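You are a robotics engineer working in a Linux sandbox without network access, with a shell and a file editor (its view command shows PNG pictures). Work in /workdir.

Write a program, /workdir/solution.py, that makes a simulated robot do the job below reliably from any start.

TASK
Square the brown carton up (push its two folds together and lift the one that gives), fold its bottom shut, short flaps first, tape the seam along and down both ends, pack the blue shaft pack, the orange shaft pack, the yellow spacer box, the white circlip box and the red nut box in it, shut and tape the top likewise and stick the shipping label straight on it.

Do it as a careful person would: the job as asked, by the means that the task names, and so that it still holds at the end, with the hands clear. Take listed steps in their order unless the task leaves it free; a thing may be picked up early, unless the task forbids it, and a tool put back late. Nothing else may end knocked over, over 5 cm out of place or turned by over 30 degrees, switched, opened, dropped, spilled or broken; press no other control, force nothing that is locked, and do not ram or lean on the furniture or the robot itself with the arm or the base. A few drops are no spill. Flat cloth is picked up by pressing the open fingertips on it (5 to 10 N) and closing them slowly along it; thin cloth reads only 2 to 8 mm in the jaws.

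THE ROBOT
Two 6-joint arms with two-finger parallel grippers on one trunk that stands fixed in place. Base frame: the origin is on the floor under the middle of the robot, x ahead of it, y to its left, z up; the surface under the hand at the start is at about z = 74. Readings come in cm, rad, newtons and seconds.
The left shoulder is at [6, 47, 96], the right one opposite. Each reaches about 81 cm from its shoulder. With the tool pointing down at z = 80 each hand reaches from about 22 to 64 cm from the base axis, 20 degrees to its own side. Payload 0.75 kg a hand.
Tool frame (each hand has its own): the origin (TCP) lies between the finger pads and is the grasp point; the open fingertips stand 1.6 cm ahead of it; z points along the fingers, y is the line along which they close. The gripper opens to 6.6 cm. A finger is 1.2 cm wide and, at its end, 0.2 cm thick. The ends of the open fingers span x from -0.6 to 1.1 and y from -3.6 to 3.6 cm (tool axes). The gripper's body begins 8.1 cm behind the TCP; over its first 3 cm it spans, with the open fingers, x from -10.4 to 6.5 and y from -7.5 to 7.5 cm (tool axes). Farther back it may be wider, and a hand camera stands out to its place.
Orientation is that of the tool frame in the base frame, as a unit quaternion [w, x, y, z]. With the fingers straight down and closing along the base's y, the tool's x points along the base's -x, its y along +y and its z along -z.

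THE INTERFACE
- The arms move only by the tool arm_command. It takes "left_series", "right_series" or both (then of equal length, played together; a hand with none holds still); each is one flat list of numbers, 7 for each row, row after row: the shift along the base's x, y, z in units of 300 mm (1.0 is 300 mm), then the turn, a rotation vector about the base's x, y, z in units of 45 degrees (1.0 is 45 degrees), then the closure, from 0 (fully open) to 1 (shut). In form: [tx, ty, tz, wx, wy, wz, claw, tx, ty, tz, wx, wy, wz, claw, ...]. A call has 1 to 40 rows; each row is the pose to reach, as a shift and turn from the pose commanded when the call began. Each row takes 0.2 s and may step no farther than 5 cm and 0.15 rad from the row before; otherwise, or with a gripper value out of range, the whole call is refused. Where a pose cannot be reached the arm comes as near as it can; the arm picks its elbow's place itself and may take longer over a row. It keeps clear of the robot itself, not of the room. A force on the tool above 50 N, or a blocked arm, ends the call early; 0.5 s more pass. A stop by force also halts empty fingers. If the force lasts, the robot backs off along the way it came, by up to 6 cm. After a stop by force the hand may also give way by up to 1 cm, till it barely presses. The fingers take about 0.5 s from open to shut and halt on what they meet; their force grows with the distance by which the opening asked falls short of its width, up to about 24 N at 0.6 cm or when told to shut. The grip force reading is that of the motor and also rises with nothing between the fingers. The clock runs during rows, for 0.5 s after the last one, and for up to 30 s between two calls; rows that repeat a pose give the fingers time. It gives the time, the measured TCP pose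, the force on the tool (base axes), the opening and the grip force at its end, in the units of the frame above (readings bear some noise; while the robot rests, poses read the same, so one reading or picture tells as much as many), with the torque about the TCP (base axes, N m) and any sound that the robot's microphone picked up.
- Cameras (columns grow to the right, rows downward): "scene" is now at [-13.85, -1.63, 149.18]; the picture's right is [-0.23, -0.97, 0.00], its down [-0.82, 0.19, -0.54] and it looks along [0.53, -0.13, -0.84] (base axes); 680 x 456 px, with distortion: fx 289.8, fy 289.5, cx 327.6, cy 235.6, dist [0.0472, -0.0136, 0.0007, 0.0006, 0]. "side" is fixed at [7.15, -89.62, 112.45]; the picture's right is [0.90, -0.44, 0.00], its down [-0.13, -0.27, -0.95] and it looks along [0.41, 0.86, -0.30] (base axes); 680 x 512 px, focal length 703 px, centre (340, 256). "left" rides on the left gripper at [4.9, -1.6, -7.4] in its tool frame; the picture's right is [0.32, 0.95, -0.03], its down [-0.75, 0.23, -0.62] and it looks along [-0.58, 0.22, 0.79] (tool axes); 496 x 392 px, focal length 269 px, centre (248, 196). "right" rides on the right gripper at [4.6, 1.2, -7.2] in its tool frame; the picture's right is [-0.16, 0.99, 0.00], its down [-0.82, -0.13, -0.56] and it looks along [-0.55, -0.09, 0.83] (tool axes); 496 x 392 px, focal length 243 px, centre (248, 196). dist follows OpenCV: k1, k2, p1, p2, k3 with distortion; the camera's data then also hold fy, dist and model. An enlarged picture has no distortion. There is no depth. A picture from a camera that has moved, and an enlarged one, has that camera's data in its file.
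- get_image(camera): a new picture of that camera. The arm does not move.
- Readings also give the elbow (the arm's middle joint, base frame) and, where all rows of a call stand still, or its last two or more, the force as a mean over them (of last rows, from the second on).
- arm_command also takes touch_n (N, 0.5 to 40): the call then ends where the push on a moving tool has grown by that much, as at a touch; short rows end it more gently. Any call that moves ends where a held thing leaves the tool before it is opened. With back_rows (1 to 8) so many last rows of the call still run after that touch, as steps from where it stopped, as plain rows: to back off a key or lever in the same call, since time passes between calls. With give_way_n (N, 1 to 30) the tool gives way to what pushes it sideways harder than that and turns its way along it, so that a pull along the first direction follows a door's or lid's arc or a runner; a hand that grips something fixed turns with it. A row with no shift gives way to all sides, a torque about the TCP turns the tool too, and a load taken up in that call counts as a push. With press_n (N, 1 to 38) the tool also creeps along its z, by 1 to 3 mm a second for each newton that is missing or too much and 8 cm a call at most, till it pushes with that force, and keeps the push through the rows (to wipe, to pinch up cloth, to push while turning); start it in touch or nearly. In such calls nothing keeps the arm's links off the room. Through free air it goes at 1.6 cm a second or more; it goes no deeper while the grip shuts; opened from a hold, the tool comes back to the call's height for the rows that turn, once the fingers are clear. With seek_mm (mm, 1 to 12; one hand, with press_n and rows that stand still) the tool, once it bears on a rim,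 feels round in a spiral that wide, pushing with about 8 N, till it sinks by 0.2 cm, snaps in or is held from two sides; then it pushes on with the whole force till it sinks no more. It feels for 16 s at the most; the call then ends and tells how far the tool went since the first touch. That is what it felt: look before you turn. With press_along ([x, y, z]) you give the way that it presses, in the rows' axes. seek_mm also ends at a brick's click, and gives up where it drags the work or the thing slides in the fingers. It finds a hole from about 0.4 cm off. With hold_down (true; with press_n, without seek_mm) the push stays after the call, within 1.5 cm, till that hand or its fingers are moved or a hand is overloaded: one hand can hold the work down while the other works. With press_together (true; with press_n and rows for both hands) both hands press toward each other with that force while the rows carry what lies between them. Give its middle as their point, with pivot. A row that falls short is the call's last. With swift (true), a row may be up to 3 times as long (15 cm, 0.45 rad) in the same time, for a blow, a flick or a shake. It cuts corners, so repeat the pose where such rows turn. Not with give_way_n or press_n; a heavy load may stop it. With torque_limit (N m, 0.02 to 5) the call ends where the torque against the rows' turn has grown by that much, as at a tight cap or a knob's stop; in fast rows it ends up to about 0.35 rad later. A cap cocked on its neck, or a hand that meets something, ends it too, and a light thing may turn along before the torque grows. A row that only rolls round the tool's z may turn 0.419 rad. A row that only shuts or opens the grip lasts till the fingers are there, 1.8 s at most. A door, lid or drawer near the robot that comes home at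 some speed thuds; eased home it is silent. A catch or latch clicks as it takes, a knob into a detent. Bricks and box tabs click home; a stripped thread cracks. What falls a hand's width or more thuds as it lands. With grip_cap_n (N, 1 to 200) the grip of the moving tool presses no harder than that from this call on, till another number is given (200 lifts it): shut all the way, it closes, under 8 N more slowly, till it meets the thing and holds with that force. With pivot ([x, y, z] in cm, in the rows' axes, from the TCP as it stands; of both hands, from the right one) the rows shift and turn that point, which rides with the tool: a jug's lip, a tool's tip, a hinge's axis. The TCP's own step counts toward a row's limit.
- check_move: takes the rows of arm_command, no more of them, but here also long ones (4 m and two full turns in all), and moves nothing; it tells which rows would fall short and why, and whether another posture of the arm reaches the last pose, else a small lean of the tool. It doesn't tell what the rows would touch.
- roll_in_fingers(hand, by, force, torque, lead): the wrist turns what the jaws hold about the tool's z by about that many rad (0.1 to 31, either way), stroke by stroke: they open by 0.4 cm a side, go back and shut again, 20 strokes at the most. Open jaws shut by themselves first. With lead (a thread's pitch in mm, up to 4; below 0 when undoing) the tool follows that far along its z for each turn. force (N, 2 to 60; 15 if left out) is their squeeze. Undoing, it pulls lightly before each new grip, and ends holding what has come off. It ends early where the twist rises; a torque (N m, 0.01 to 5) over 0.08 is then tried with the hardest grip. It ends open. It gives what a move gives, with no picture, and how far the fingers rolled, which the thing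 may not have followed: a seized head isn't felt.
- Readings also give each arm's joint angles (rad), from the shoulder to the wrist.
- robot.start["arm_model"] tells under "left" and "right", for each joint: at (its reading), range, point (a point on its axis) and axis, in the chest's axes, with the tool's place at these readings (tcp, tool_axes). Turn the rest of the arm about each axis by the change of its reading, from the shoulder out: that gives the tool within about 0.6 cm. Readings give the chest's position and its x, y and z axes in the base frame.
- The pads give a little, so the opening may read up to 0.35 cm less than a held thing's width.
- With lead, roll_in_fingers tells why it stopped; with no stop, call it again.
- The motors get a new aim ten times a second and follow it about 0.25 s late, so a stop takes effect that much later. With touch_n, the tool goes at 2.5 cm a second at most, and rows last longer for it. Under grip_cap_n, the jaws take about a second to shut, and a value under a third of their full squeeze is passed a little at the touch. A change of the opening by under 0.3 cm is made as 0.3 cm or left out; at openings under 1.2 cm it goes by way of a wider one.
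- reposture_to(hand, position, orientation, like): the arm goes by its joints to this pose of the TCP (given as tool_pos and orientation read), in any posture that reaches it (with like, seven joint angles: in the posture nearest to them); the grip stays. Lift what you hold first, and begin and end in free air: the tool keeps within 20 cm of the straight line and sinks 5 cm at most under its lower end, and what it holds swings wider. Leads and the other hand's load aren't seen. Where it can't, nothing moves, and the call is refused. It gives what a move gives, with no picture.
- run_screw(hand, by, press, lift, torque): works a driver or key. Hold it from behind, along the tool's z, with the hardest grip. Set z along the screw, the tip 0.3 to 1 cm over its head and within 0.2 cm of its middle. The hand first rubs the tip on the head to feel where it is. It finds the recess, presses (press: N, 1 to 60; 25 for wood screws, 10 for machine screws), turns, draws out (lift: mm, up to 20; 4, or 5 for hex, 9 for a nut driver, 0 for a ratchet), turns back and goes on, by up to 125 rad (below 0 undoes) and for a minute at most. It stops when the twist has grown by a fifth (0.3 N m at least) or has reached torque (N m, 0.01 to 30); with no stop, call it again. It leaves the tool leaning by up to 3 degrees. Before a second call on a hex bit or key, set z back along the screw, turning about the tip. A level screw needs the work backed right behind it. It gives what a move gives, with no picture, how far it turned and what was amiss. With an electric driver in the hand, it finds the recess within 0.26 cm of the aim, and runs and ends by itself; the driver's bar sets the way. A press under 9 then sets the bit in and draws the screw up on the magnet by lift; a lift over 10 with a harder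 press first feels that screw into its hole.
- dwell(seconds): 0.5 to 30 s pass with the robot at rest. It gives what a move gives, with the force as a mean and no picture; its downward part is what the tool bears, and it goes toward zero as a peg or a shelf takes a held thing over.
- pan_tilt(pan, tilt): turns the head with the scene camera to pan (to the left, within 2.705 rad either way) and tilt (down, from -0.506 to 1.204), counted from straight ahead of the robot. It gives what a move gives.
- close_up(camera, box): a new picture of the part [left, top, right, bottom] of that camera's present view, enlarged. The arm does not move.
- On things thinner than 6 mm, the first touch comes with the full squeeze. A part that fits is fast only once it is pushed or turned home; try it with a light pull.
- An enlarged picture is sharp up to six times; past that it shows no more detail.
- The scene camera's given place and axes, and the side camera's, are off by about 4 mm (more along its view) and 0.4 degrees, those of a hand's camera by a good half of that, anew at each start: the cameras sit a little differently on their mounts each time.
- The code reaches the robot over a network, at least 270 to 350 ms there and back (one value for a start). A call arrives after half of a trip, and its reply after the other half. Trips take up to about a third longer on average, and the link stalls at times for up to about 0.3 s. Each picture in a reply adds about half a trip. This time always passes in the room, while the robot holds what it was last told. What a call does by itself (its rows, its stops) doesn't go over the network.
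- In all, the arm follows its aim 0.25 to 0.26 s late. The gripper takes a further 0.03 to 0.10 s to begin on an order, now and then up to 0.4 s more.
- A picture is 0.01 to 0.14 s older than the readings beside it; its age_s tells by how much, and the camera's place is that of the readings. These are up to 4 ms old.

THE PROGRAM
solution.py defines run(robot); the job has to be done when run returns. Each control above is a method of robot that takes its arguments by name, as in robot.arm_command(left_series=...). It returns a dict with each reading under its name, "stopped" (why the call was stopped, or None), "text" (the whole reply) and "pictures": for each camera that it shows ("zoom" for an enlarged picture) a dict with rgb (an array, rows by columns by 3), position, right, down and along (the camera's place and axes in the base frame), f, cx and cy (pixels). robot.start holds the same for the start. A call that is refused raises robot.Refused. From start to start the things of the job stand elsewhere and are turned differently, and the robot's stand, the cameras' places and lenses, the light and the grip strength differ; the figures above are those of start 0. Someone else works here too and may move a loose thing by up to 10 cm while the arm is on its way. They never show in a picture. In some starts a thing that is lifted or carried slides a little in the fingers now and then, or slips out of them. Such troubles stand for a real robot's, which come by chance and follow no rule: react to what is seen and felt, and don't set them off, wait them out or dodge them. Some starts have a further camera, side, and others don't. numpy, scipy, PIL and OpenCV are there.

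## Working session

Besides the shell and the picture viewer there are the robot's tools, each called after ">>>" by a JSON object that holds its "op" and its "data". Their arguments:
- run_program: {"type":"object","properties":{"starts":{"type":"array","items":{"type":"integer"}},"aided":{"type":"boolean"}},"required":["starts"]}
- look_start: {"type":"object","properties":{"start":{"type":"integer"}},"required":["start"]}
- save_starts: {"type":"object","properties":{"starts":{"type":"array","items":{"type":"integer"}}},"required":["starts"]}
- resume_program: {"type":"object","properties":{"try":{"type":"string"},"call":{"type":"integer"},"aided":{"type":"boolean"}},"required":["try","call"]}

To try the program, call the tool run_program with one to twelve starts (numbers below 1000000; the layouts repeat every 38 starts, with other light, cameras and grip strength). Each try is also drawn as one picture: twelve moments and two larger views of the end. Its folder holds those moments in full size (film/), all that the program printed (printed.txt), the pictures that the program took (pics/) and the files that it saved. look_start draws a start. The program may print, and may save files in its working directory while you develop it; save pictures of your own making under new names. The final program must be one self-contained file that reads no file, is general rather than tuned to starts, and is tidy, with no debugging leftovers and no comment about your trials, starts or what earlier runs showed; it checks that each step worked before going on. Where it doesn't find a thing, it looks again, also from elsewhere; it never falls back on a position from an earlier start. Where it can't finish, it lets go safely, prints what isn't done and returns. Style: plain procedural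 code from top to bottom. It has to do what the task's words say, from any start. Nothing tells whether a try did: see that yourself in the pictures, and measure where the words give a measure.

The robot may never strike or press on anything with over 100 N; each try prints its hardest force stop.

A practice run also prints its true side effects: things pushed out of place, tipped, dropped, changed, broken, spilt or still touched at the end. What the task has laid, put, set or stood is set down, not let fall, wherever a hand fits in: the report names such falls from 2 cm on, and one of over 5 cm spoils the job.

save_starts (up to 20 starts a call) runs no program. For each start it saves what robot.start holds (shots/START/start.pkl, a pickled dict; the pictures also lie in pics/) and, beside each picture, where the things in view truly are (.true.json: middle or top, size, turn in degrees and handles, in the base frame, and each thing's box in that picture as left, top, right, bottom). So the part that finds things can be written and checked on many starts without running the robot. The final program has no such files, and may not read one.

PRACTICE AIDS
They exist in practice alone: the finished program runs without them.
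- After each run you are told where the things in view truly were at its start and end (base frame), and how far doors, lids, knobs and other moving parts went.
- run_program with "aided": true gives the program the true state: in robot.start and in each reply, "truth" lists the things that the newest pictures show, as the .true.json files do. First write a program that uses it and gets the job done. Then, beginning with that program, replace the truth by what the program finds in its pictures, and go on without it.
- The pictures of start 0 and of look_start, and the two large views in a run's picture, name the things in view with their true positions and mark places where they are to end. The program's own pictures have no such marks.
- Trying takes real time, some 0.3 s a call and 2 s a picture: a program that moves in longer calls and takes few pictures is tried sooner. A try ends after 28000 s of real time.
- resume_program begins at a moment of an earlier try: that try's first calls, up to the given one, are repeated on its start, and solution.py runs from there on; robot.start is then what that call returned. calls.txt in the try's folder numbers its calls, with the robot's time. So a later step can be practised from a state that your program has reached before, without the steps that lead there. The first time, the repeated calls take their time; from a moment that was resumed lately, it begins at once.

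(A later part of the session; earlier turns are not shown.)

```bash
cd /workdir && sed -n 84,215p runs/123_start68/log.txt | grep -v " on \|in hand\|seen true\|held \|grip \|trial\|lifted\|spotted" | cut -c1-200; grep -n "taping place" prog/*.py | head; sed -n '/^def survey/,/^$/p;/^def choose_places/,/^$/p' prog/e_calibrate.py
```

```text
230 closed l p [37.85 -6.74 93.07] dp [0.06 0.02 0.11] dR [-0.6  0.2  0.4] F [ 10.5 -17.2  12.1] w 2.11
230 closed r p [ 42.97 -24.23  93.  ] dp [-0.44  0.72  0.04] dR [ 1.4 -0.1  0.8] F [ 5.8  7.7 17.4] w 2.1
231 carton fit [ 40.48 -15.52 -55.95  92.39  67.53  89.97  73.66  90.  ] 1.00 0.76
231  carton (34.10 -20.30 87.40) -56.00 90  {backB:74.0 backwall:87.7 frontB:73.3 leftB:93.2 leftwall:92.3 rightB:93.1}
231 CKPT  t 529.90 cpu 54.93
234 carton fit [ 40.38 -15.43 -56.31  92.89  40.6   87.64  73.66  90.  ] 0.95 0.78
234  carton (33.90 -20.20 87.40) -56.00 90  {backB:74.1 backT:2.4 backwall:87.7 frontB:39.8 leftB:93.3 leftwall:92.3}
238 astride carton (34.00 -20.10 87.40) -56.00 90  {backB:74.1 backT:3.2 backwall:87.8 frontB:71.4 leftB:93.4 leftwall:92.2}
238 astride r p [ 42.66 -18.54  94.61] dp [-0.11  0.11  0.5 ] dR [ 0.3  0.3 -0.4] F [ 1.5 -0.8  8.2] w 6.6
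241 fork out carton (33.70 -19.10 87.40) -56.00 90  {backB:69.9 frontB:70.0}
244 carton fit [ 40.1  -14.59 -55.83  90.49  90.    90.    90.    90.  ] 1.00 0.84
244  carton (33.60 -19.20 87.40) -56.00 90  {}
247 carton fit [ 40.09 -14.58 -55.81  90.49  90.    90.    90.    90.  ] 1.00 0.74
247  carton (33.60 -19.20 87.40) -56.00 90  {}
253 carton fit [ 40.08 -14.58 -55.81  90.62  90.    90.    90.    90.  ] 1.00 0.76
253  carton (33.50 -19.20 87.40) -56.00 90  {}
254 roomiest gun 3.71 (38 0)
269 carton fit [ 40.1  -14.59 -55.74  90.44  90.    90.    90.    90.  ] 1.00 0.75
269  carton (33.50 -19.20 87.40) -56.00 90  {}
273 ! (heard: rip)
275 ! (heard: rip)
276 rolled true [14.62 -0.08  4.46] model [14.63 -0.09  4.99] sent [14.7 -0.   5.4] w 2.21 carton [0.06 0.   0.17] 2 
281 ! (heard: rip)
283 ! (heard: rip, rip, rip)
284 rolled true [-0.03 -0.18  6.16] model [ 0.41 -0.23  5.88] sent [ 0.   -0.    6.15] w 2.19 carton [0.06 0.   0.17] 6 
293 carton fit [ 40.1  -14.68 -55.73  90.25  90.    90.    90.    90.  ] 0.93 0.90
293  carton (33.50 -19.30 87.40) -56.00 90  {}
295 ! (heard: rip)
297 ! (heard: rip, rip, rip, rip)
299 ! (heard: rip, rip)
300 rolled true [-12.31  -0.23   6.19] model [-12.64   0.26   6.  ] sent [-13.3   -0.     6.15] w 2.19 carton [0.06 0.   0.17] 13 
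300 UNREACHABLE right now [ 1.3   0.32  1.09 -0.69  1.37  0.62] worst 16 27 [ 27.61   5.65 108.44] [ 1.5   0.94  0.19 -1.03  1.83  0.32] [ 1.5   0.94  0.19  2.11 -1.85 -2.82] first [ 1.3   0.32  1.09 
300 TROUBLE the right arm does not reach (seal:2121 run_tape:2057 lift_roller:2035 move:510 eased_path:502)
300 CKPT trouble t 673.60 cpu 59.64
304 ! (heard: snap)
320 carton fit [ 40.01 -14.52 -55.3   90.4   90.    90.14  92.6   90.  ] 1.00 1.00
320  carton (33.50 -19.20 87.40) -55.00 90  {}
321 tape [0.97 0.95 2.06 1.99 2.02 1.98 1.94 1.88 1.89 1.84 1.92]
322 carton fit [ 40.02 -14.52 -55.3   90.39  90.    90.03  92.    90.  ] 1.00 1.00
322  carton (33.50 -19.20 87.40) -55.00 90  {}
324 carton fit [ 40.06 -14.52 -55.38  90.45  90.    90.    90.    90.  ] 1.00 0.84
324  carton (33.50 -19.20 87.40) -55.00 90  {}
327 roomiest gun 3.38 (38 0)
342 carton fit [ 40.11 -14.57 -55.3   90.56  90.    90.    90.    90.  ] 0.98 0.75
342  carton (33.40 -19.20 87.40) -55.00 90  {}
346 ! (heard: rip)
348 ! (heard: rip)
349 rolled true [14.58 -0.14  4.42] model [14.61 -0.2   4.98] sent [14.7  0.   5.4] w 2.21 carton [-0.14 -0.1   0.17] 2 
354 ! (heard: rip)
356 ! (heard: rip, rip, rip)
357 rolled true [-0.32 -0.28  6.35] model [ 0.39 -0.24  5.86] sent [0.   0.   6.15] w 2.2 carton [ 0.   -0.07  0.17] 6 
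366 carton fit [ 40.08 -14.59 -55.2   90.24  90.    90.    90.    90.  ] 0.93 0.90
366  carton (33.60 -19.30 87.40) -55.00 90  {}
368 ! (heard: rip)
370 ! (heard: rip, rip, rip, rip)
372 ! (heard: rip, rip)
373 rolled true [-12.35  -0.21   6.18] model [-12.89   0.11   5.98] sent [-13.3    0.     6.15] w 2.19 carton [0.06 0.05 0.17] 13 
373 UNREACHABLE right now [ 1.3   0.31  1.1  -0.7   1.36  0.62] worst 16 26 [ 27.2    6.03 107.97] [ 1.52  0.96  0.19 -1.06  1.83  0.31] [ 1.52  0.96  0.19  2.08 -1.84 -2.83] first [ 1.3   0.31  1.1  
373 TROUBLE the right arm does not reach (seal:2121 run_tape:2057 lift_roller:2035 move:510 eased_path:502)
373 CKPT trouble t 829.90 cpu 67.57
377 ! (heard: snap)
393 carton fit [ 40.   -14.42 -54.82  90.43  90.    89.93  92.53  90.  ] 1.00 1.00
393  carton (33.50 -19.10 87.40) -55.00 90  {}
394 tape [0.98 0.99 2.07 2.   2.04 1.97 1.95 1.9  1.88 1.85 1.89]
395 carton fit [ 40.01 -14.41 -54.84  90.36  90.    90.    92.01  90.  ] 1.00 1.00
395  carton (33.50 -19.10 87.40) -55.00 90  {}
397 carton fit [ 40.05 -14.41 -54.9   90.42  90.    90.    90.    90.  ] 1.00 0.85
397  carton (33.50 -19.10 87.40) -55.00 90  {}
400 roomiest gun 3.13 (38 0)
415 carton fit [ 40.11 -14.54 -54.76  90.51  90.    90.    90.    90.  ] 0.98 0.74
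415  carton (33.40 -19.20 87.40) -55.00 90  {}
421 ! (heard: rip)
423 ! (heard: rip)
424 rolled true [14.54 -0.01  4.42] model [14.6  -0.23  4.91] sent [14.7 -0.   5.4] w 2.23 carton [-0.03 -0.17  0.17] 2 
429 ! (heard: rip)
431 ! (heard: rip, rip, rip)
prog/e_calibrate.py:176:    world["taping place"] = max(places, key=lambda place: min(gap_to(packs, [(*standing_frame(*place), CARTON_HALF + 20 * Z)]).min(), 1.8))
prog/j_tape.py:57:    """Slides the gun to the place nearest its own where it can be gripped at one of these slants while the carton is at the taping place."""
prog/j_tape.py:66:        with carton_imagined(world["taping place"], SHUT, world["lower flaps"]):
prog/j_tape.py:196:        if shift_between(things[CARTON], (*standing_frame(*world["taping place"]), CARTON_HALF)) > 2.5:
prog/j_tape.py:198:                carry_by_flaps(world["taping place"])
prog/j_tape.py:200:                carry_by_ends(world["taping place"])
prog/j_tape.py:203:            carry_by_ends(world["taping place"])
prog/l_pack.py:106:    if not stands_at(world["taping place"]):
prog/l_pack.py:391:    aside = stands_at(world["taping place"])
prog/l_pack.py:398:    with carton_imagined(world["taping place"], world["upper flaps"], SHUT):
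def survey():
    """Finds all things roughly, calibrates clear of them, and then finds them exactly."""
    solids["back of the table"] = [([102, 0, 90], np.eye(3), [25, 100, 25])]
    names = (CARTON, LABEL, GUN, *PACKS, *sorted(BOXES, key=lambda name: "white" in name))
    views = look_around()
    for name in names:
        if not searched_out(name, views):
            find(name)
    calibrate()
    feel_table()
    for name in names:
        find(name)
    find_table()
```

```bash
cd /workdir && sed -n 150,178p prog/e_calibrate.py; grep -n "in hand red\|seen true" runs/123_start68/log.txt | head -24 | cut -c1-170; sed -n 215,240p runs/123_start68/log.txt | cut -c1-170; grep -h "EASED right" runs/1[12]*_start*/log.txt | wc -l; grep "EASED right" runs/12[03]_start*/log.txt | cut -c6-100 | head -40
```

```text
    """Finds the green mat, and with it the table's edges and two places for the carton that both hands reach."""
    def shape(numbers):
        return [corners_of(np.array([*numbers[:2], world["table"] + MAT]), turn(Z, numbers[2]), [24, 15, 0])]

    middle, axes, _ = things[CARTON]
    guesses = [np.add([*middle[:2], yaw_of(axes[:, 0])], shift) for shift in itertools.product((-4, 0, 4), range(-6, 7, 3), range(-20, 21, 5))]
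    view = look_closely(corners_of(*things[CARTON]), 10)
    hidden = hidden_part(view, as_parts([block for name in things for block in solids[name]]))
    (x, y, yaw), agreement, _ = best_fit(view, "green", hidden, shape, guesses, [3, 3, 10])
    dev_view("mat", view, parts=shape([x, y, yaw])); note("mat", x, y, yaw, agreement, _)  # dev
    if agreement < 0.5:
        raise Trouble("the mat is not to be found")
    note_table(np.array([x, y, world["table"]]), turn(Z, yaw))


def note_table(mat_middle, axes):
    """The table's top goes on for 30 cm to the left of the mat, and for 3 cm in front of it."""
    world["mat"] = (mat_middle, axes, np.array([24.0, 15.0, 99.0]))
    world["table top"] = (mat_middle + 17 * axes[:, 1], axes, np.array([54.0, 35.0, 99.0]))
    front = mat_middle - 18 * axes[:, 1]
    edge = front[0] - (front[1] + 4) * axes[0, 0] / axes[1, 0]
    ahead = max(np.clip(edge - 23, -2, 0), edge - 30)
    world["packing place"] = np.array([35 + ahead, min(0.6 * ahead, max(mat_middle[1] + 19, -4)), -90])
    packs = np.vstack([outline_of(things[name]) for name in PACKS])
    steady = min(edge + 11.5, 42.0)   # nearer than this, the left hand's push would tip the carton over the mat's edge
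    places = [np.array([x, np.interp(x, [39, 43], [-17, -15]), -52.5]) for x in np.maximum(np.linspace(37.5, 35, 6), steady)]
    world["taping place"] = max(places, key=lambda place: min(gap_to(packs, [(*standing_frame(*place), CARTON_HALF + 20 * Z)]).min(), 1.8))


110:265 in hand red tape gun [-0.06  0.09 -0.17 -0.88 14.28 -0.  ] 0.92 0.69 (off [ 0.18  0.2  -0.  ])
111:267 in hand red tape gun [-0.12  0.02  0.1   0.02 -0.72 -1.51] 0.91 0.59 (off [ 0.09 -0.02  0.11])
112:268 seen true [17.77 -0.34  0.56] model [17.56 -0.54  1.02] sent [17.43 -0.32  1.3 ] w 2.19 carton [0.07 0.02 0.17] 0 
120:278 in hand red tape gun [ 0.56  0.12 -0.02 -0.35  0.57  0.45] 0.95 0.63 (off [ 0.22  0.34 -0.11])
121:279 seen true [12.12 -0.1   7.06] model [12.45  0.09  6.72] sent [12.3   0.18  6.85] w 2.19 carton [0.06 0.   0.17] 2 
126:291 in hand red tape gun [ 0.05  0.11 -0.16 -0.14  0.08 -1.42] 0.95 0.52 (off [ 0.3   0.46 -0.21])
127:292 seen true [-0.1  -0.22  7.65] model [0.26 0.03 7.29] sent [0.18 0.17 7.29] w 2.19 carton [ 0.14 -0.05  0.17] 6 
155:338 in hand red tape gun [-0.02  0.09 -0.02 -0.77 13.99  0.18] 0.92 0.67 (off [0.15 0.13 0.07])
156:340 in hand red tape gun [-0.06  0.02 -0.07 -0.17 -0.71 -1.35] 0.90 0.59 (off [0.12 0.1  0.07])
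157:341 seen true [17.67 -0.07  0.46] model [17.51 -0.28  0.75] sent [17.41 -0.16  1.21] w 2.19 carton [-0.06 -0.09  0.17] 0 
165:351 in hand red tape gun [ 0.43  0.13  0.01 -0.15  0.6   0.53] 0.94 0.64 (off [ 0.18  0.33 -0.08])
166:352 seen true [12.18 -0.15  7.06] model [12.55 -0.05  6.74] sent [12.36  0.17  6.97] w 2.19 carton [-0.14 -0.1   0.17] 2 
171:364 in hand red tape gun [ 0.16  0.1  -0.12 -0.39 -0.2  -1.82] 0.96 0.52 (off [ 0.28  0.42 -0.16])
172:365 seen true [-0.12 -0.17  7.55] model [ 0.12 -0.04  7.25] sent [0.04 0.04 7.23] w 2.2 carton [0.06 0.01 0.17] 6 
200:411 in hand red tape gun [-0.07  0.09 -0.03 -0.97 13.49 -0.28] 0.91 0.66 (off [0.17 0.13 0.05])
201:413 in hand red tape gun [ 0.03  0.02 -0.05  0.08 -0.81 -1.36] 0.89 0.58 (off [ 0.14 -0.03  0.13])
202:414 seen true [17.73 -0.22  0.43] model [17.49 -0.41  0.8 ] sent [17.33 -0.2   1.17] w 2.19 carton [ 0.04 -0.13  0.17] 0 
211:426 in hand red tape gun [ 0.61  0.09  0.01 -0.29  0.49 -1.03] 0.95 0.64 (off [ 0.23  0.24 -0.08])
212:427 seen true [11.92 -0.01  7.03] model [11.97  0.05  6.83] sent [11.84  0.12  7.01] w 2.2 carton [-0.11 -0.11  0.17] 2 
218:439 in hand red tape gun [-0.09  0.12 -0.11 -0.35  0.12 -2.25] 0.95 0.52 (off [ 0.29  0.44 -0.18])
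219:440 seen true [-0.17  0.03  7.72] model [0.1  0.16 7.4 ] sent [-0.03  0.12  7.53] w 2.2 carton [ 0.09 -0.    0.17] 7 
228:450 in hand red tape gun [0. 0. 0. 0. 0. 0.] 0.00 0.00 (off [ 0.2   0.36 -0.26])
229:451 seen true [-15.75  -0.62   4.49] model [-15.86  -0.12   4.38] sent [-15.8  -0.    4.6] w 2.19 carton [0.09 0.02 0.17] 14 
237:465 in hand red tape gun [0. 0. 0. 0. 0. 0.] 0.00 0.00 (off [ 0.27  0.34 -0.16])
431 ! (heard: rip, rip, rip)
432 rolled true [-0.42 -0.17  6.43] model [ 0.4  -0.18  5.76] sent [0.   0.   6.15] w 2.2 carton [-0.11 -0.11  0.17] 6 
434 ! (heard: rip)
439 in hand red tape gun [-0.09  0.12 -0.11 -0.35  0.12 -2.25] 0.95 0.52 (off [ 0.29  0.44 -0.18])
440 seen true [-0.17  0.03  7.72] model [0.1  0.16 7.4 ] sent [-0.03  0.12  7.53] w 2.2 carton [ 0.09 -0.    0.17] 7 
441 carton fit [ 40.09 -14.55 -54.64  90.23  90.    90.    90.    90.  ] 0.93 0.90
441  carton (33.60 -19.30 87.40) -55.00 90  {}
443 ! (heard: rip)
444 on 0.14 true [ 0.36 -0.23  6.12] model [ 0.31 -0.14  6.15] sent [0.33 0.   6.29] w 2.2 carton [0.09 0.02 0.17] 8 
445 ! (heard: rip, rip, rip, rip)
446 on -0.03 true [-7.83 -0.07  6.16] model [-7.69  0.17  6.15] sent [-8.   -0.    6.12] w 2.2 carton [0.09 0.02 0.17] 12 
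447 ! (heard: rip, rip)
448 rolled true [-12.36  -0.59   6.19] model [-12.81  -0.04   5.99] sent [-13.3   -0.     6.15] w 2.19 carton [0.09 0.02 0.17] 14 
450 in hand red tape gun [0. 0. 0. 0. 0. 0.] 0.00 0.00 (off [ 0.2   0.36 -0.26])
451 seen true [-15.75  -0.62   4.49] model [-15.86  -0.12   4.38] sent [-15.8  -0.    4.6] w 2.19 carton [0.09 0.02 0.17] 14 
454 on 0.74 true [-15.04   0.08   3.88] model [-14.7    0.02   3.9 ] sent [-15.44  -0.     3.96] w 2.25 carton [0.09 0.02 0.17] 14 
455 ! (heard: rip)
456 on 0.38 true [-14.87  -0.24   3.91] model [-14.7   -0.09   3.78] sent [-15.08  -0.     4.17] w 2.3 carton [0.09 0.02 0.17] 15 
458 on -0.04 true [-14.91  -0.3    3.95] model [-14.7   -0.14   3.96] sent [-14.66  -0.     4.42] w 2.3 carton [0.09 0.02 0.17] 15 
459 ! (heard: rip, snap)
460 on 0.07 true [-14.94  -0.15   2.11] model [-14.7   -0.13   2.05] sent [-14.77   0.     2.15] w 2.3 carton [0.09 0.02 0.17] 16 snap
462 rolled true [-14.93  -0.37   0.05] model [-14.69   0.09   0.3 ] sent [-14.7  -0.   -0. ] w 2.29 carton [0.09 0.04 0.17] 16 snap
465 in hand red tape gun [0. 0. 0. 0. 0. 0.] 0.00 0.00 (off [ 0.27  0.34 -0.16])
466 seen true [-20.01  -0.27   1.16] model [-20.     0.06   1.02] sent [-20.  -0.   1.] w 2.28 carton [0.09 0.04 0.17] 16 snap
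480 carton fit [ 40.13 -14.59 -54.29  90.48  90.    88.79  92.42  90.  ] 1.00 1.00
480  carton (33.70 -19.40 87.40) -54.00 90  {}
1
120_start39/log.txt:198 EASED right 15.00 (0 1) 0.00
```

```bash
cd /workdir && for d in runs/1{09,10,11,17,20,23}_start*; do echo -n "$(basename $d | sed 's/_start/_/') "; grep -A1 "lifted r" $d/log.txt | grep "in hand red tape" | sed 's/\[/ /;s/\]/ /' | awk '{printf "%.0f ", $11}'; grep -A1 "CKPT shutting and taping its bottom" $d/log.txt | tail -1 | sed 's/\[/ /' | awk '{printf "x%.0f", $4}'; echo -n "; "; done; echo; grep -h "rolled true \[-12" runs/1{09,10,11,17,20,23}_start*/log.txt | wc -l;  grep "on .*true \[-1[45].* snap" runs/1{09,10,11,17,20,23}_start*/log.txt | cut -c6-140
```

```text
109_11 ; 109_17 13 x38; 109_18 -0 0 x39; 109_22 5 -0 x37; 109_24 0 -0 x37; 109_27 -0 -0 x38; 109_29 1 1 x37; 109_30 1 0 x41; 109_4 12 13 x38; 109_44 14 15 x37; 109_50 0 0 x37; 109_54 0 0 x36; 110_11 0 x37; 110_17 13 0 x38; 110_24 ; 110_25 13 12 x39; 110_26 -0 x38; 110_27 -0 0 x37; 110_31 -0 0 x37; 110_32 4 6 x38; 110_34 15 15 x38; 110_35 14 15 x38; 110_37 14 14 14 x39; 110_44 5 14 x37; 111_24 0 -0 x38; 111_26 3 x38; 111_46 4 x38; 111_48 2 1 x37; 111_49 7 4 x37; 111_51 -0 3 x37; 111_52 15 x37; 111_53 5 3 x42; 111_57 13 13 x38; 111_64 4 1 x38; 111_66 0 0 x37; 111_70 0 -0 x38; 117_26 -0 0 x38; 117_39 0 1 x38; 117_40 -0 -0 x38; 117_41 13 13 x40; 117_42 14 13 x38; 117_43 2 1 x38; 117_45 7 0 x38; 117_46 3 3 x38; 117_47 -0 5 x38; 117_52 14 14 x38; 117_55 4 x37; 117_59 3 4 x42; 120_39 6 4 x39; 120_52 15 15 x37; 120_55 7 0 x37; 120_56 0 -1 x39; 120_58 13 16 x38; 120_60 1 2 x37; 120_61 0 0 x35; 120_62 -0 0 x37; 120_63 1 3 x39; 120_65 1 0 x38; 120_67 -1 -0 x37; 120_70 0 -1 x38; 123_38 3 4 x35; 123_62 -0 0 x38; 123_68 14 14 13 15 x41; 123_69 4 4 x37; 123_71 2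 0 x38; 123_72 5 4 x38; 123_73 14 14 x38; 123_74 13 13 x39; 123_75 -1 -0 x39; 123_82 0 3 x38; 123_88 14 14 x38; 123_92 -0 0 x36; 
117
109_start18/log.txt:726 on -0.27 true [-14.96  -0.16   3.88] model [-14.7    0.08   4.37] sent [-14.43   0.     4.71] w 2.23 carton [ 0
109_start18/log.txt:728 on 0.03 true [-14.88  -0.48   1.64] model [-14.7    0.05   2.17] sent [-14.73  -0.     2.17] w 2.23 carton [ 0.
109_start22/log.txt:647 on 0.18 true [-14.24  -0.02   5.52] model [-14.7    0.21   4.61] sent [-14.88   0.     4.2 ] w 2.18 carton [ 0.
109_start22/log.txt:649 on 0.04 true [-14.28  -0.09   5.39] model [-14.7    0.72   4.27] sent [-14.74   0.     2.15] w 2.18 carton [ 0.
109_start27/log.txt:740 on -0.53 true [-14.95   0.08   3.99] model [-14.7    0.05   4.46] sent [-14.18  -0.     5.  ] w 2.21 carton [ 0
109_start27/log.txt:742 on 0.10 true [-14.91  -0.11   1.21] model [-14.7    0.05   1.73] sent [-14.8   -0.     2.07] w 2.21 carton [ 0.
109_start29/log.txt:613 on -0.35 true [-14.81  -0.34   4.6 ] model [-14.7   -0.12   4.41] sent [-14.36  -0.     4.8 ] w 2.18 carton [ 0
109_start29/log.txt:615 on 0.12 true [-14.82  -0.37   1.85] model [-14.7    0.04   1.74] sent [-14.82   0.     2.05] w 2.18 carton [ 0.
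109_start4/log.txt:675 on 0.04 true [-14.85   0.1    3.71] model [-14.7   -0.04   4.1 ] sent [-14.74   0.     4.36] w 2.21 carton [-0.1
109_start4/log.txt:677 on 0.15 true [-14.92  -0.1    1.49] model [-14.7   -0.13   1.83] sent [-14.85   0.     2.02] w 2.22 carton [-0.1
109_start50/log.txt:663 on -0.01 true [-14.84  -0.42   4.2 ] model [-14.7    0.02   4.11] sent [-14.69   0.     4.42] w 2.23 carton [ 0
109_start50/log.txt:665 on 0.09 true [-14.75  -0.74   1.93] model [-14.7   -0.11   1.87] sent [-14.8   -0.     2.08] w 2.24 carton [ 0.
109_start54/log.txt:623 on -0.34 true [-14.87  -0.07   3.98] model [-14.7    0.01   4.43] sent [-14.37  -0.     4.79] w 2.21 carton [ 0
109_start54/log.txt:625 on -0.03 true [-14.71  -0.07   1.35] model [-14.7    0.01   1.82] sent [-14.67   0.     2.24] w 2.21 carton [ 0
110_start17/log.txt:673 on -0.35 true [-14.95  -0.2    4.3 ] model [-14.7   -0.08   4.54] sent [-14.36  -0.     4.8 ] w 2.19 carton [ 0
110_start17/log.txt:675 on 0.02 true [-14.7   -0.07   1.87] model [-14.7    0.06   1.84] sent [-14.72   0.     2.18] w 2.19 carton [ 0.
110_start25/log.txt:353 on 0.39 true [-14.8    0.12   2.  ] model [-14.7   -0.03   1.93] sent [-15.1    0.     1.89] w 2.23 carton [0.2
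110_start25/log.txt:355 on 0.14 true [-15.     0.24   1.74] model [-14.7   -0.25   1.81] sent [-14.84  -0.     2.09] w 2.23 carton [0.2
110_start27/log.txt:660 on -0.36 true [-14.86  -0.21   4.3 ] model [-14.7    0.     4.46] sent [-14.35  -0.     4.8 ] w 2.21 carton [ 0
110_start27/log.txt:662 on 0.04 true [-14.78  -0.16   1.66] model [-14.7    0.12   1.86] sent [-14.74   0.     2.14] w 2.21 carton [ 0.
110_start31/log.txt:676 on -0.34 true [-14.88  -0.03   4.02] model [-14.7   -0.03   4.35] sent [-14.36  -0.     4.79] w 2.18 carton [-0
110_start31/log.txt:678 on 0.07 true [-14.74  -0.13   1.75] model [-14.7   -0.11   1.87] sent [-14.77  -0.     2.12] w 2.18 carton [-0.
110_start32/log.txt:637 on 0.09 true [-14.92  -0.05   3.92] model [-14.7    0.09   4.13] sent [-14.79  -0.     4.29] w 2.24 carton [ 0.
110_start32/log.txt:639 on 0.24 true [-15.03  -0.5    1.42] model [-14.7   -0.06   1.75] sent [-14.94  -0.     1.9 ] w 2.27 carton [ 0.
110_start34/log.txt:683 on 0.04 true [-14.84  -0.12   4.  ] model [-14.7   -0.11   4.16] sent [-14.74   0.     4.35] w 2.2 carton [ 0.0
110_start34/log.txt:685 on 0.19 true [-14.89   0.08   1.57] model [-14.7   -0.01   1.71] sent [-14.89   0.     1.98] w 2.2 carton [ 0.0
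110_start37/log.txt:366 on 0.37 true [-14.86  -0.16   1.88] model [-14.7    0.08   2.05] sent [-15.08   0.     1.9 ] w 2.25 carton [0.3
110_start37/log.txt:368 on 0.10 true [-14.88  -0.16   1.92] model [-14.7   -0.01   2.  ] sent [-14.8    0.     2.12] w 2.25 carton [0.3
110_start37/log.txt:761 on 0.23 true [-14.78  -0.11   4.31] model [-14.7    0.09   4.24] sent [-14.93  -0.     4.14] w 2.23 carton [ 0.
110_start37/log.txt:763 on 0.31 true [-14.76  -0.1    1.91] model [-14.7   -0.02   1.78] sent [-15.01  -0.     1.81] w 2.27 carton [ 0.
111_start48/log.txt:639 on -0.17 true [-14.91  -0.09   4.07] model [-14.7    0.04   4.27] sent [-14.53  -0.     4.6 ] w 2.18 carton [ 0
111_start48/log.txt:641 on 0.08 true [-14.84  -0.18   1.73] model [-14.7   -0.09   1.92] sent [-14.78  -0.     2.1 ] w 2.18 carton [ 0.
111_start52/log.txt:295 on 0.58 true [-14.78  -0.18   2.03] model [-14.7    0.02   2.1 ] sent [-15.29   0.     1.73] w 2.29 carton [0.1
111_start52/log.txt:297 on 0.16 true [-14.93  -0.24   1.89] model [-14.7    0.04   2.  ] sent [-14.86   0.     2.09] w 2.29 carton [0.2
111_start53/log.txt:658 on 0.02 true [-14.88  -0.34   3.98] model [-14.7    0.03   4.  ] sent [-14.72  -0.     4.38] w 2.23 carton [ 0.
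111_start53/log.txt:660 on 0.30 true [-14.8   -0.26   1.62] model [-14.7   -0.1    1.63] sent [-15.    -0.     1.83] w 2.26 carton [ 0.
111_start57/log.txt:642 on 0.13 true [-14.95   0.34   3.6 ] model [-14.7    0.24   4.1 ] sent [-14.83  -0.     4.25] w 2.24 carton [ 0.
111_start57/log.txt:644 on 0.19 true [-14.9    0.33   1.1 ] model [-14.7    0.     1.67] sent [-14.89  -0.     1.96] w 2.28 carton [ 0.
111_start64/log.txt:763 on -0.40 true [-14.9   -0.13   4.11] model [-14.7   -0.07   4.68] sent [-14.3   -0.     4.86] w 2.21 carton [ 0
111_start64/log.txt:765 on 0.11 true [-14.89  -0.27   1.16] model [-14.7    0.09   1.84] sent [-14.81   0.     2.06] w 2.22 carton [ 0.
111_start66/log.txt:691 on -0.52 true [-14.88  -0.27   4.21] model [-14.7    0.03   4.68] sent [-14.19  -0.     4.99] w 2.17 carton [ 0
111_start66/log.txt:693 on 0.06 true [-14.98  -0.32   1.23] model [-14.7   -0.02   1.76] sent [-14.76   0.     2.13] w 2.17 carton [ 0.
111_start70/log.txt:730 on -0.15 true [-15.     0.07   3.8 ] model [-14.7   -0.06   4.23] sent [-14.55  -0.     4.58] w 2.2 carton [ 0.
111_start70/log.txt:732 on 0.06 true [-14.83   0.13   1.65] model [-14.7   -0.07   1.92] sent [-14.76  -0.     2.12] w 2.2 carton [ 0.0
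117_start26/log.txt:836 on -0.34 true [-14.88  -0.19   4.09] model [-14.7    0.04   4.55] sent [-14.36  -0.     4.79] w 2.2 carton [ 0.
117_start26/log.txt:838 on 0.17 true [-14.84  -0.27   1.13] model [-14.7    0.07   1.69] sent [-14.87  -0.     1.99] w 2.23 carton [ 0.
117_start39/log.txt:718 on -0.10 true [-14.83  -0.29   3.71] model [-14.7    0.14   4.25] sent [-14.61  -0.     4.51] w 2.23 carton [ 0
117_start39/log.txt:720 on 0.05 true [-14.87  -0.01   1.12] model [-14.7    0.02   1.82] sent [-14.75  -0.     2.14] w 2.25 carton [ 0.
117_start41/log.txt:653 on 0.26 true [-14.78   0.3    3.17] model [-14.7    0.12   4.04] sent [-14.96   0.     4.1 ] w 2.29 carton [ 0.
117_start41/log.txt:655 on 0.12 true [-14.76  -0.16   0.92] model [-14.7   -0.08   1.85] sent [-14.82  -0.     2.05] w 2.33 carton [ 0.
117_start42/log.txt:392 on 0.41 true [-14.83  -0.03   1.88] model [-14.7    0.01   2.06] sent [-15.12  -0.     1.87] w 2.28 carton [0.2
117_start42/log.txt:394 on 0.26 true [-14.89  -0.18   1.91] model [-14.7   -0.04   2.04] sent [-14.96   0.     2.01] w 2.31 carton [0.2
117_start42/log.txt:737 on 0.42 true [-14.74  -0.36   3.41] model [-14.7   -0.12   3.44] sent [-15.13  -0.     3.91] w 2.24 carton [ 0.
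117_start42/log.txt:739 on 0.41 true [-14.76  -0.29   3.46] model [-14.7   -0.11   3.4 ] sent [-15.11  -0.     3.93] w 2.31 carton [ 0.
117_start42/log.txt:741 on -0.02 true [-14.7   -0.37   3.79] model [-14.7   -0.12   3.74] sent [-14.68   0.     4.42] w 2.31 carton [ 0
117_start42/log.txt:743 on 0.03 true [-14.83  -0.23   1.61] model [-14.7    0.03   1.71] sent [-14.73   0.     2.17] w 2.31 carton [ 0.
117_start43/log.txt:702 on -0.14 true [-14.97  -0.04   3.8 ] model [-14.7    0.06   4.28] sent [-14.56  -0.     4.56] w 2.22 carton [ 0
117_start43/log.txt:704 on 0.07 true [-14.93  -0.07   1.42] model [-14.7   0.    2. ] sent [-14.77   0.     2.12] w 2.23 carton [ 0.3  
117_start45/log.txt:656 on -0.21 true [-14.87  -0.09   4.28] model [-14.7    0.08   4.24] sent [-14.49  -0.     4.64] w 2.18 carton [ 0
117_start45/log.txt:658 on -0.05 true [-15.03  -0.21   1.83] model [-14.7    0.05   2.02] sent [-14.65   0.     2.27] w 2.21 carton [ 0
117_start46/log.txt:714 on -0.13 true [-14.95  -0.26   3.9 ] model [-14.7    0.11   4.35] sent [-14.58   0.     4.54] w 2.21 carton [ 0
117_start46/log.txt:716 on 0.19 true [-14.91  -0.29   1.32] model [-14.7   -0.04   1.72] sent [-14.89  -0.     1.96] w 2.23 carton [ 0.
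117_start59/log.txt:765 on -0.19 true [-14.77  -0.05   4.11] model [-14.7    0.09   4.26] sent [-14.51  -0.     4.62] w 2.2 carton [ 0.
117_start59/log.txt:767 on 0.13 true [-14.78  -0.08   1.55] model [-14.7   -0.01   1.7 ] sent [-14.83   0.     2.04] w 2.2 carton [ 0.0
120_start39/log.txt:740 on -0.10 true [-15.    -0.18   3.79] model [-14.7    0.01   4.28] sent [-14.6   -0.     4.52] w 2.21 carton [ 0
120_start39/log.txt:742 on 0.07 true [-14.96  -0.16   1.21] model [-14.7   -0.14   1.69] sent [-14.77  -0.     2.11] w 2.23 carton [ 0.
120_start52/log.txt:726 on 0.47 true [-14.89   0.12   3.19] model [-14.7    0.07   3.63] sent [-15.17  -0.     3.86] w 2.26 carton [ 0.
120_start52/log.txt:728 on 0.09 true [-14.93   0.23   3.4 ] model [-14.7    0.04   4.03] sent [-14.79  -0.     4.3 ] w 2.29 carton [ 0.
120_start52/log.txt:730 on -0.03 true [-14.91   0.26   1.25] model [-14.7   -0.04   1.96] sent [-14.67   0.     2.24] w 2.29 carton [ 0
120_start55/log.txt:767 on -0.27 true [-14.7   -0.08   4.21] model [-14.7    0.09   4.33] sent [-14.44  -0.     4.71] w 2.2 carton [ 0.
120_start55/log.txt:769 on 0.04 true [-14.8    0.02   1.75] model [-14.7   -0.03   1.9 ] sent [-14.74  -0.     2.15] w 2.2 carton [ 0.0
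120_start56/log.txt:670 on -0.45 true [-14.83  -0.44   4.21] model [-14.7   -0.13   4.54] sent [-14.26  -0.     4.91] w 2.21 carton [ 0
120_start56/log.txt:672 on 0.33 true [-14.87  -0.42   1.23] model [-14.7    0.03   1.49] sent [-15.04  -0.     1.79] w 2.21 carton [ 0.
120_start58/log.txt:778 on 0.12 true [-14.9   -0.1    3.79] model [-14.7   -0.     4.08] sent [-14.82  -0.     4.26] w 2.21 carton [ 0.
120_start58/log.txt:780 on 0.15 true [-14.99  -0.11   1.3 ] model [-14.7   -0.14   1.72] sent [-14.85  -0.     2.01] w 2.24 carton [ 0.
120_start60/log.txt:648 on -0.07 true [-14.75  -0.44   4.29] model [-14.7    0.07   4.33] sent [-14.63   0.     4.48] w 2.22 carton [ 0
120_start60/log.txt:650 on 0.22 true [-14.85  -0.46   1.71] model [-14.7   -0.08   1.68] sent [-14.93  -0.     1.92] w 2.24 carton [ 0.
120_start63/log.txt:690 on -0.17 true [-14.84  -0.49   3.98] model [-14.7   -0.03   4.38] sent [-14.54  -0.     4.59] w 2.22 carton [ 0
120_start63/log.txt:692 on 0.18 true [-14.83  -0.31   1.44] model [-14.7   -0.04   1.76] sent [-14.88  -0.     1.98] w 2.22 carton [ 0.
120_start65/log.txt:773 on -0.28 true [-14.79  -0.05   4.32] model [-14.7   -0.     4.41] sent [-14.43  -0.     4.71] w 2.18 carton [ 0
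120_start65/log.txt:775 on 0.04 true [-14.91  -0.17   1.73] model [-14.7   -0.09   2.02] sent [-14.74  -0.     2.15] w 2.18 carton [ 0.
120_start70/log.txt:639 on -0.14 true [-14.96  -0.09   4.02] model [-14.7   -0.08   4.24] sent [-14.56  -0.     4.56] w 2.2 carton [ 0.
120_start70/log.txt:641 on 0.06 true [-14.86   0.01   1.75] model [-14.7   -0.06   1.9 ] sent [-14.76  -0.     2.12] w 2.2 carton [ 0.0
123_start38/log.txt:704 on -0.05 true [-14.84  -0.05   4.1 ] model [-14.7    0.07   4.23] sent [-14.65   0.     4.46] w 2.21 carton [ 0
123_start38/log.txt:706 on 0.12 true [-14.83  -0.19   1.65] model [-14.7   -0.01   1.81] sent [-14.82  -0.     2.05] w 2.21 carton [ 0.
123_start68/log.txt:460 on 0.07 true [-14.94  -0.15   2.11] model [-14.7   -0.13   2.05] sent [-14.77   0.     2.15] w 2.3 carton [0.09
123_start68/log.txt:825 on 0.65 true [-14.91  -0.33   2.95] model [-14.7   -0.33   3.27] sent [-15.37  -0.     3.68] w 2.28 carton [ 0.
123_start68/log.txt:827 on 0.10 true [-14.91  -0.19   3.43] model [-14.7   -0.14   3.68] sent [-14.8   -0.     4.29] w 2.3 carton [ 0.1
123_start68/log.txt:829 on 0.02 true [-14.74  -0.37   1.49] model [-14.7   -0.15   1.73] sent [-14.72   0.     2.17] w 2.31 carton [ 0.
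123_start69/log.txt:657 on 0.05 true [-14.85  -0.2    4.43] model [-14.7    0.13   4.16] sent [-14.75   0.     4.34] w 2.21 carton [ 0.
123_start69/log.txt:659 on 0.19 true [-14.83  -0.44   2.06] model [-14.7    0.01   1.65] sent [-14.89  -0.     1.97] w 2.24 carton [ 0.
123_start71/log.txt:695 on -0.30 true [-15.04  -0.24   4.09] model [-14.7   -0.05   4.4 ] sent [-14.4   -0.     4.75] w 2.2 carton [ 0.
123_start71/log.txt:697 on 0.19 true [-14.82  -0.52   1.65] model [-14.7   -0.11   1.84] sent [-14.89  -0.     1.96] w 2.23 carton [ 0.
123_start72/log.txt:707 on -0.34 true [-14.9   -0.01   4.41] model [-14.7    0.02   4.66] sent [-14.37  -0.     4.79] w 2.2 carton [ 0.
123_start72/log.txt:709 on 0.21 true [-14.95   0.06   1.43] model [-14.7    0.18   1.63] sent [-14.91   0.     1.94] w 2.22 carton [ 0.
123_start74/log.txt:479 on 0.06 true [-15.05  -0.02   1.99] model [-14.7   -0.13   2.1 ] sent [-14.76  -0.     2.15] w 2.33 carton [0.3
123_start74/log.txt:792 on 0.27 true [-14.94  -0.12   3.4 ] model [-14.7    0.08   3.89] sent [-14.97  -0.     4.09] w 2.27 carton [ 0.
123_start74/log.txt:794 on 0.32 true [-14.85  -0.34   1.02] model [-14.7   -0.05   1.59] sent [-15.02  -0.     1.8 ] w 2.31 carton [ 0.
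123_start75/log.txt:723 on -0.18 true [-14.83   0.06   4.09] model [-14.7    0.07   4.43] sent [-14.52  -0.     4.61] w 2.21 carton [ 0
123_start75/log.txt:725 on 0.11 true [-14.82   0.25   1.43] model [-14.7    0.02   1.88] sent [-14.81  -0.     2.06] w 2.21 carton [ 0.
123_start82/log.txt:688 on -0.05 true [-14.78   0.03   4.09] model [-14.7    0.04   4.32] sent [-14.65  -0.     4.46] w 2.2 carton [ 0.
123_start82/log.txt:690 on -0.04 true [-14.79   0.01   1.65] model [-14.7   -0.01   1.97] sent [-14.66  -0.     2.25] w 2.2 carton [ 0.
123_start88/log.txt:755 on 0.11 true [-14.83  -0.23   4.1 ] model [-14.7   -0.03   4.18] sent [-14.81   0.     4.27] w 2.22 carton [ 0.
123_start88/log.txt:757 on 0.15 true [-14.91  -0.39   1.62] model [-14.7   -0.32   1.73] sent [-14.85  -0.     2.01] w 2.22 carton [ 0.
```

```bash
cd /workdir && ls && wc -l prog/*.py && cat tools/build.py && cat exp/go.py
```

```text
exp
pics
prog
prog_095
prog_096
prog_097
prog_105
prog_109
prog_110
prog_111
prog_117
prog_120
prog_123
runs
shots
solution.py
src
st
start0
tools
v
   616 prog/a_core.py
    54 prog/b_look.py
   122 prog/c_outline.py
   215 prog/d_things.py
    93 prog/dev.py
   191 prog/e_calibrate.py
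   229 prog/f_square.py
   147 prog/g_carry.py
   147 prog/h_shut.py
   176 prog/i_take.py
   208 prog/j_tape.py
    48 prog/k_flip.py
   476 prog/l_pack.py
   108 prog/m_label.py
    65 prog/n_run.py
  2895 total
# build.py final | build.py [exp.py|-] [run call]
import sys,base64,glob,zlib,re
src='\n\n'.join(open(f).read() for f in sorted(glob.glob('/workdir/prog/[a-z]_*.py')))
a=sys.argv[1:]
if a[:1]==['final']:
    open('/workdir/solution.py','w').write(''.join(l for l in src.splitlines(True) if not l.rstrip().endswith('# dev'))); sys.exit()
st=''
if len(a)>2: st=base64.b64encode(zlib.compress(open(sorted(glob.glob(f'/workdir/runs/{a[1]}*/state_{a[2]}.pkl'),key=len)[0],'rb').read())).decode()
job='job=whole=run\n'+(open(a[0]).read() if a and a[0]!='-' else '')
open('/workdir/solution.py','w').write(src+open('/workdir/prog/dev.py').read()+f'\nSTATE={st!r}\n'+job+'\ndef run(robot): dev_main(robot, job)\n')
def job(robot):
    DEV['allow']=DEV.get('troubles',0)+6
    whole(robot)
```

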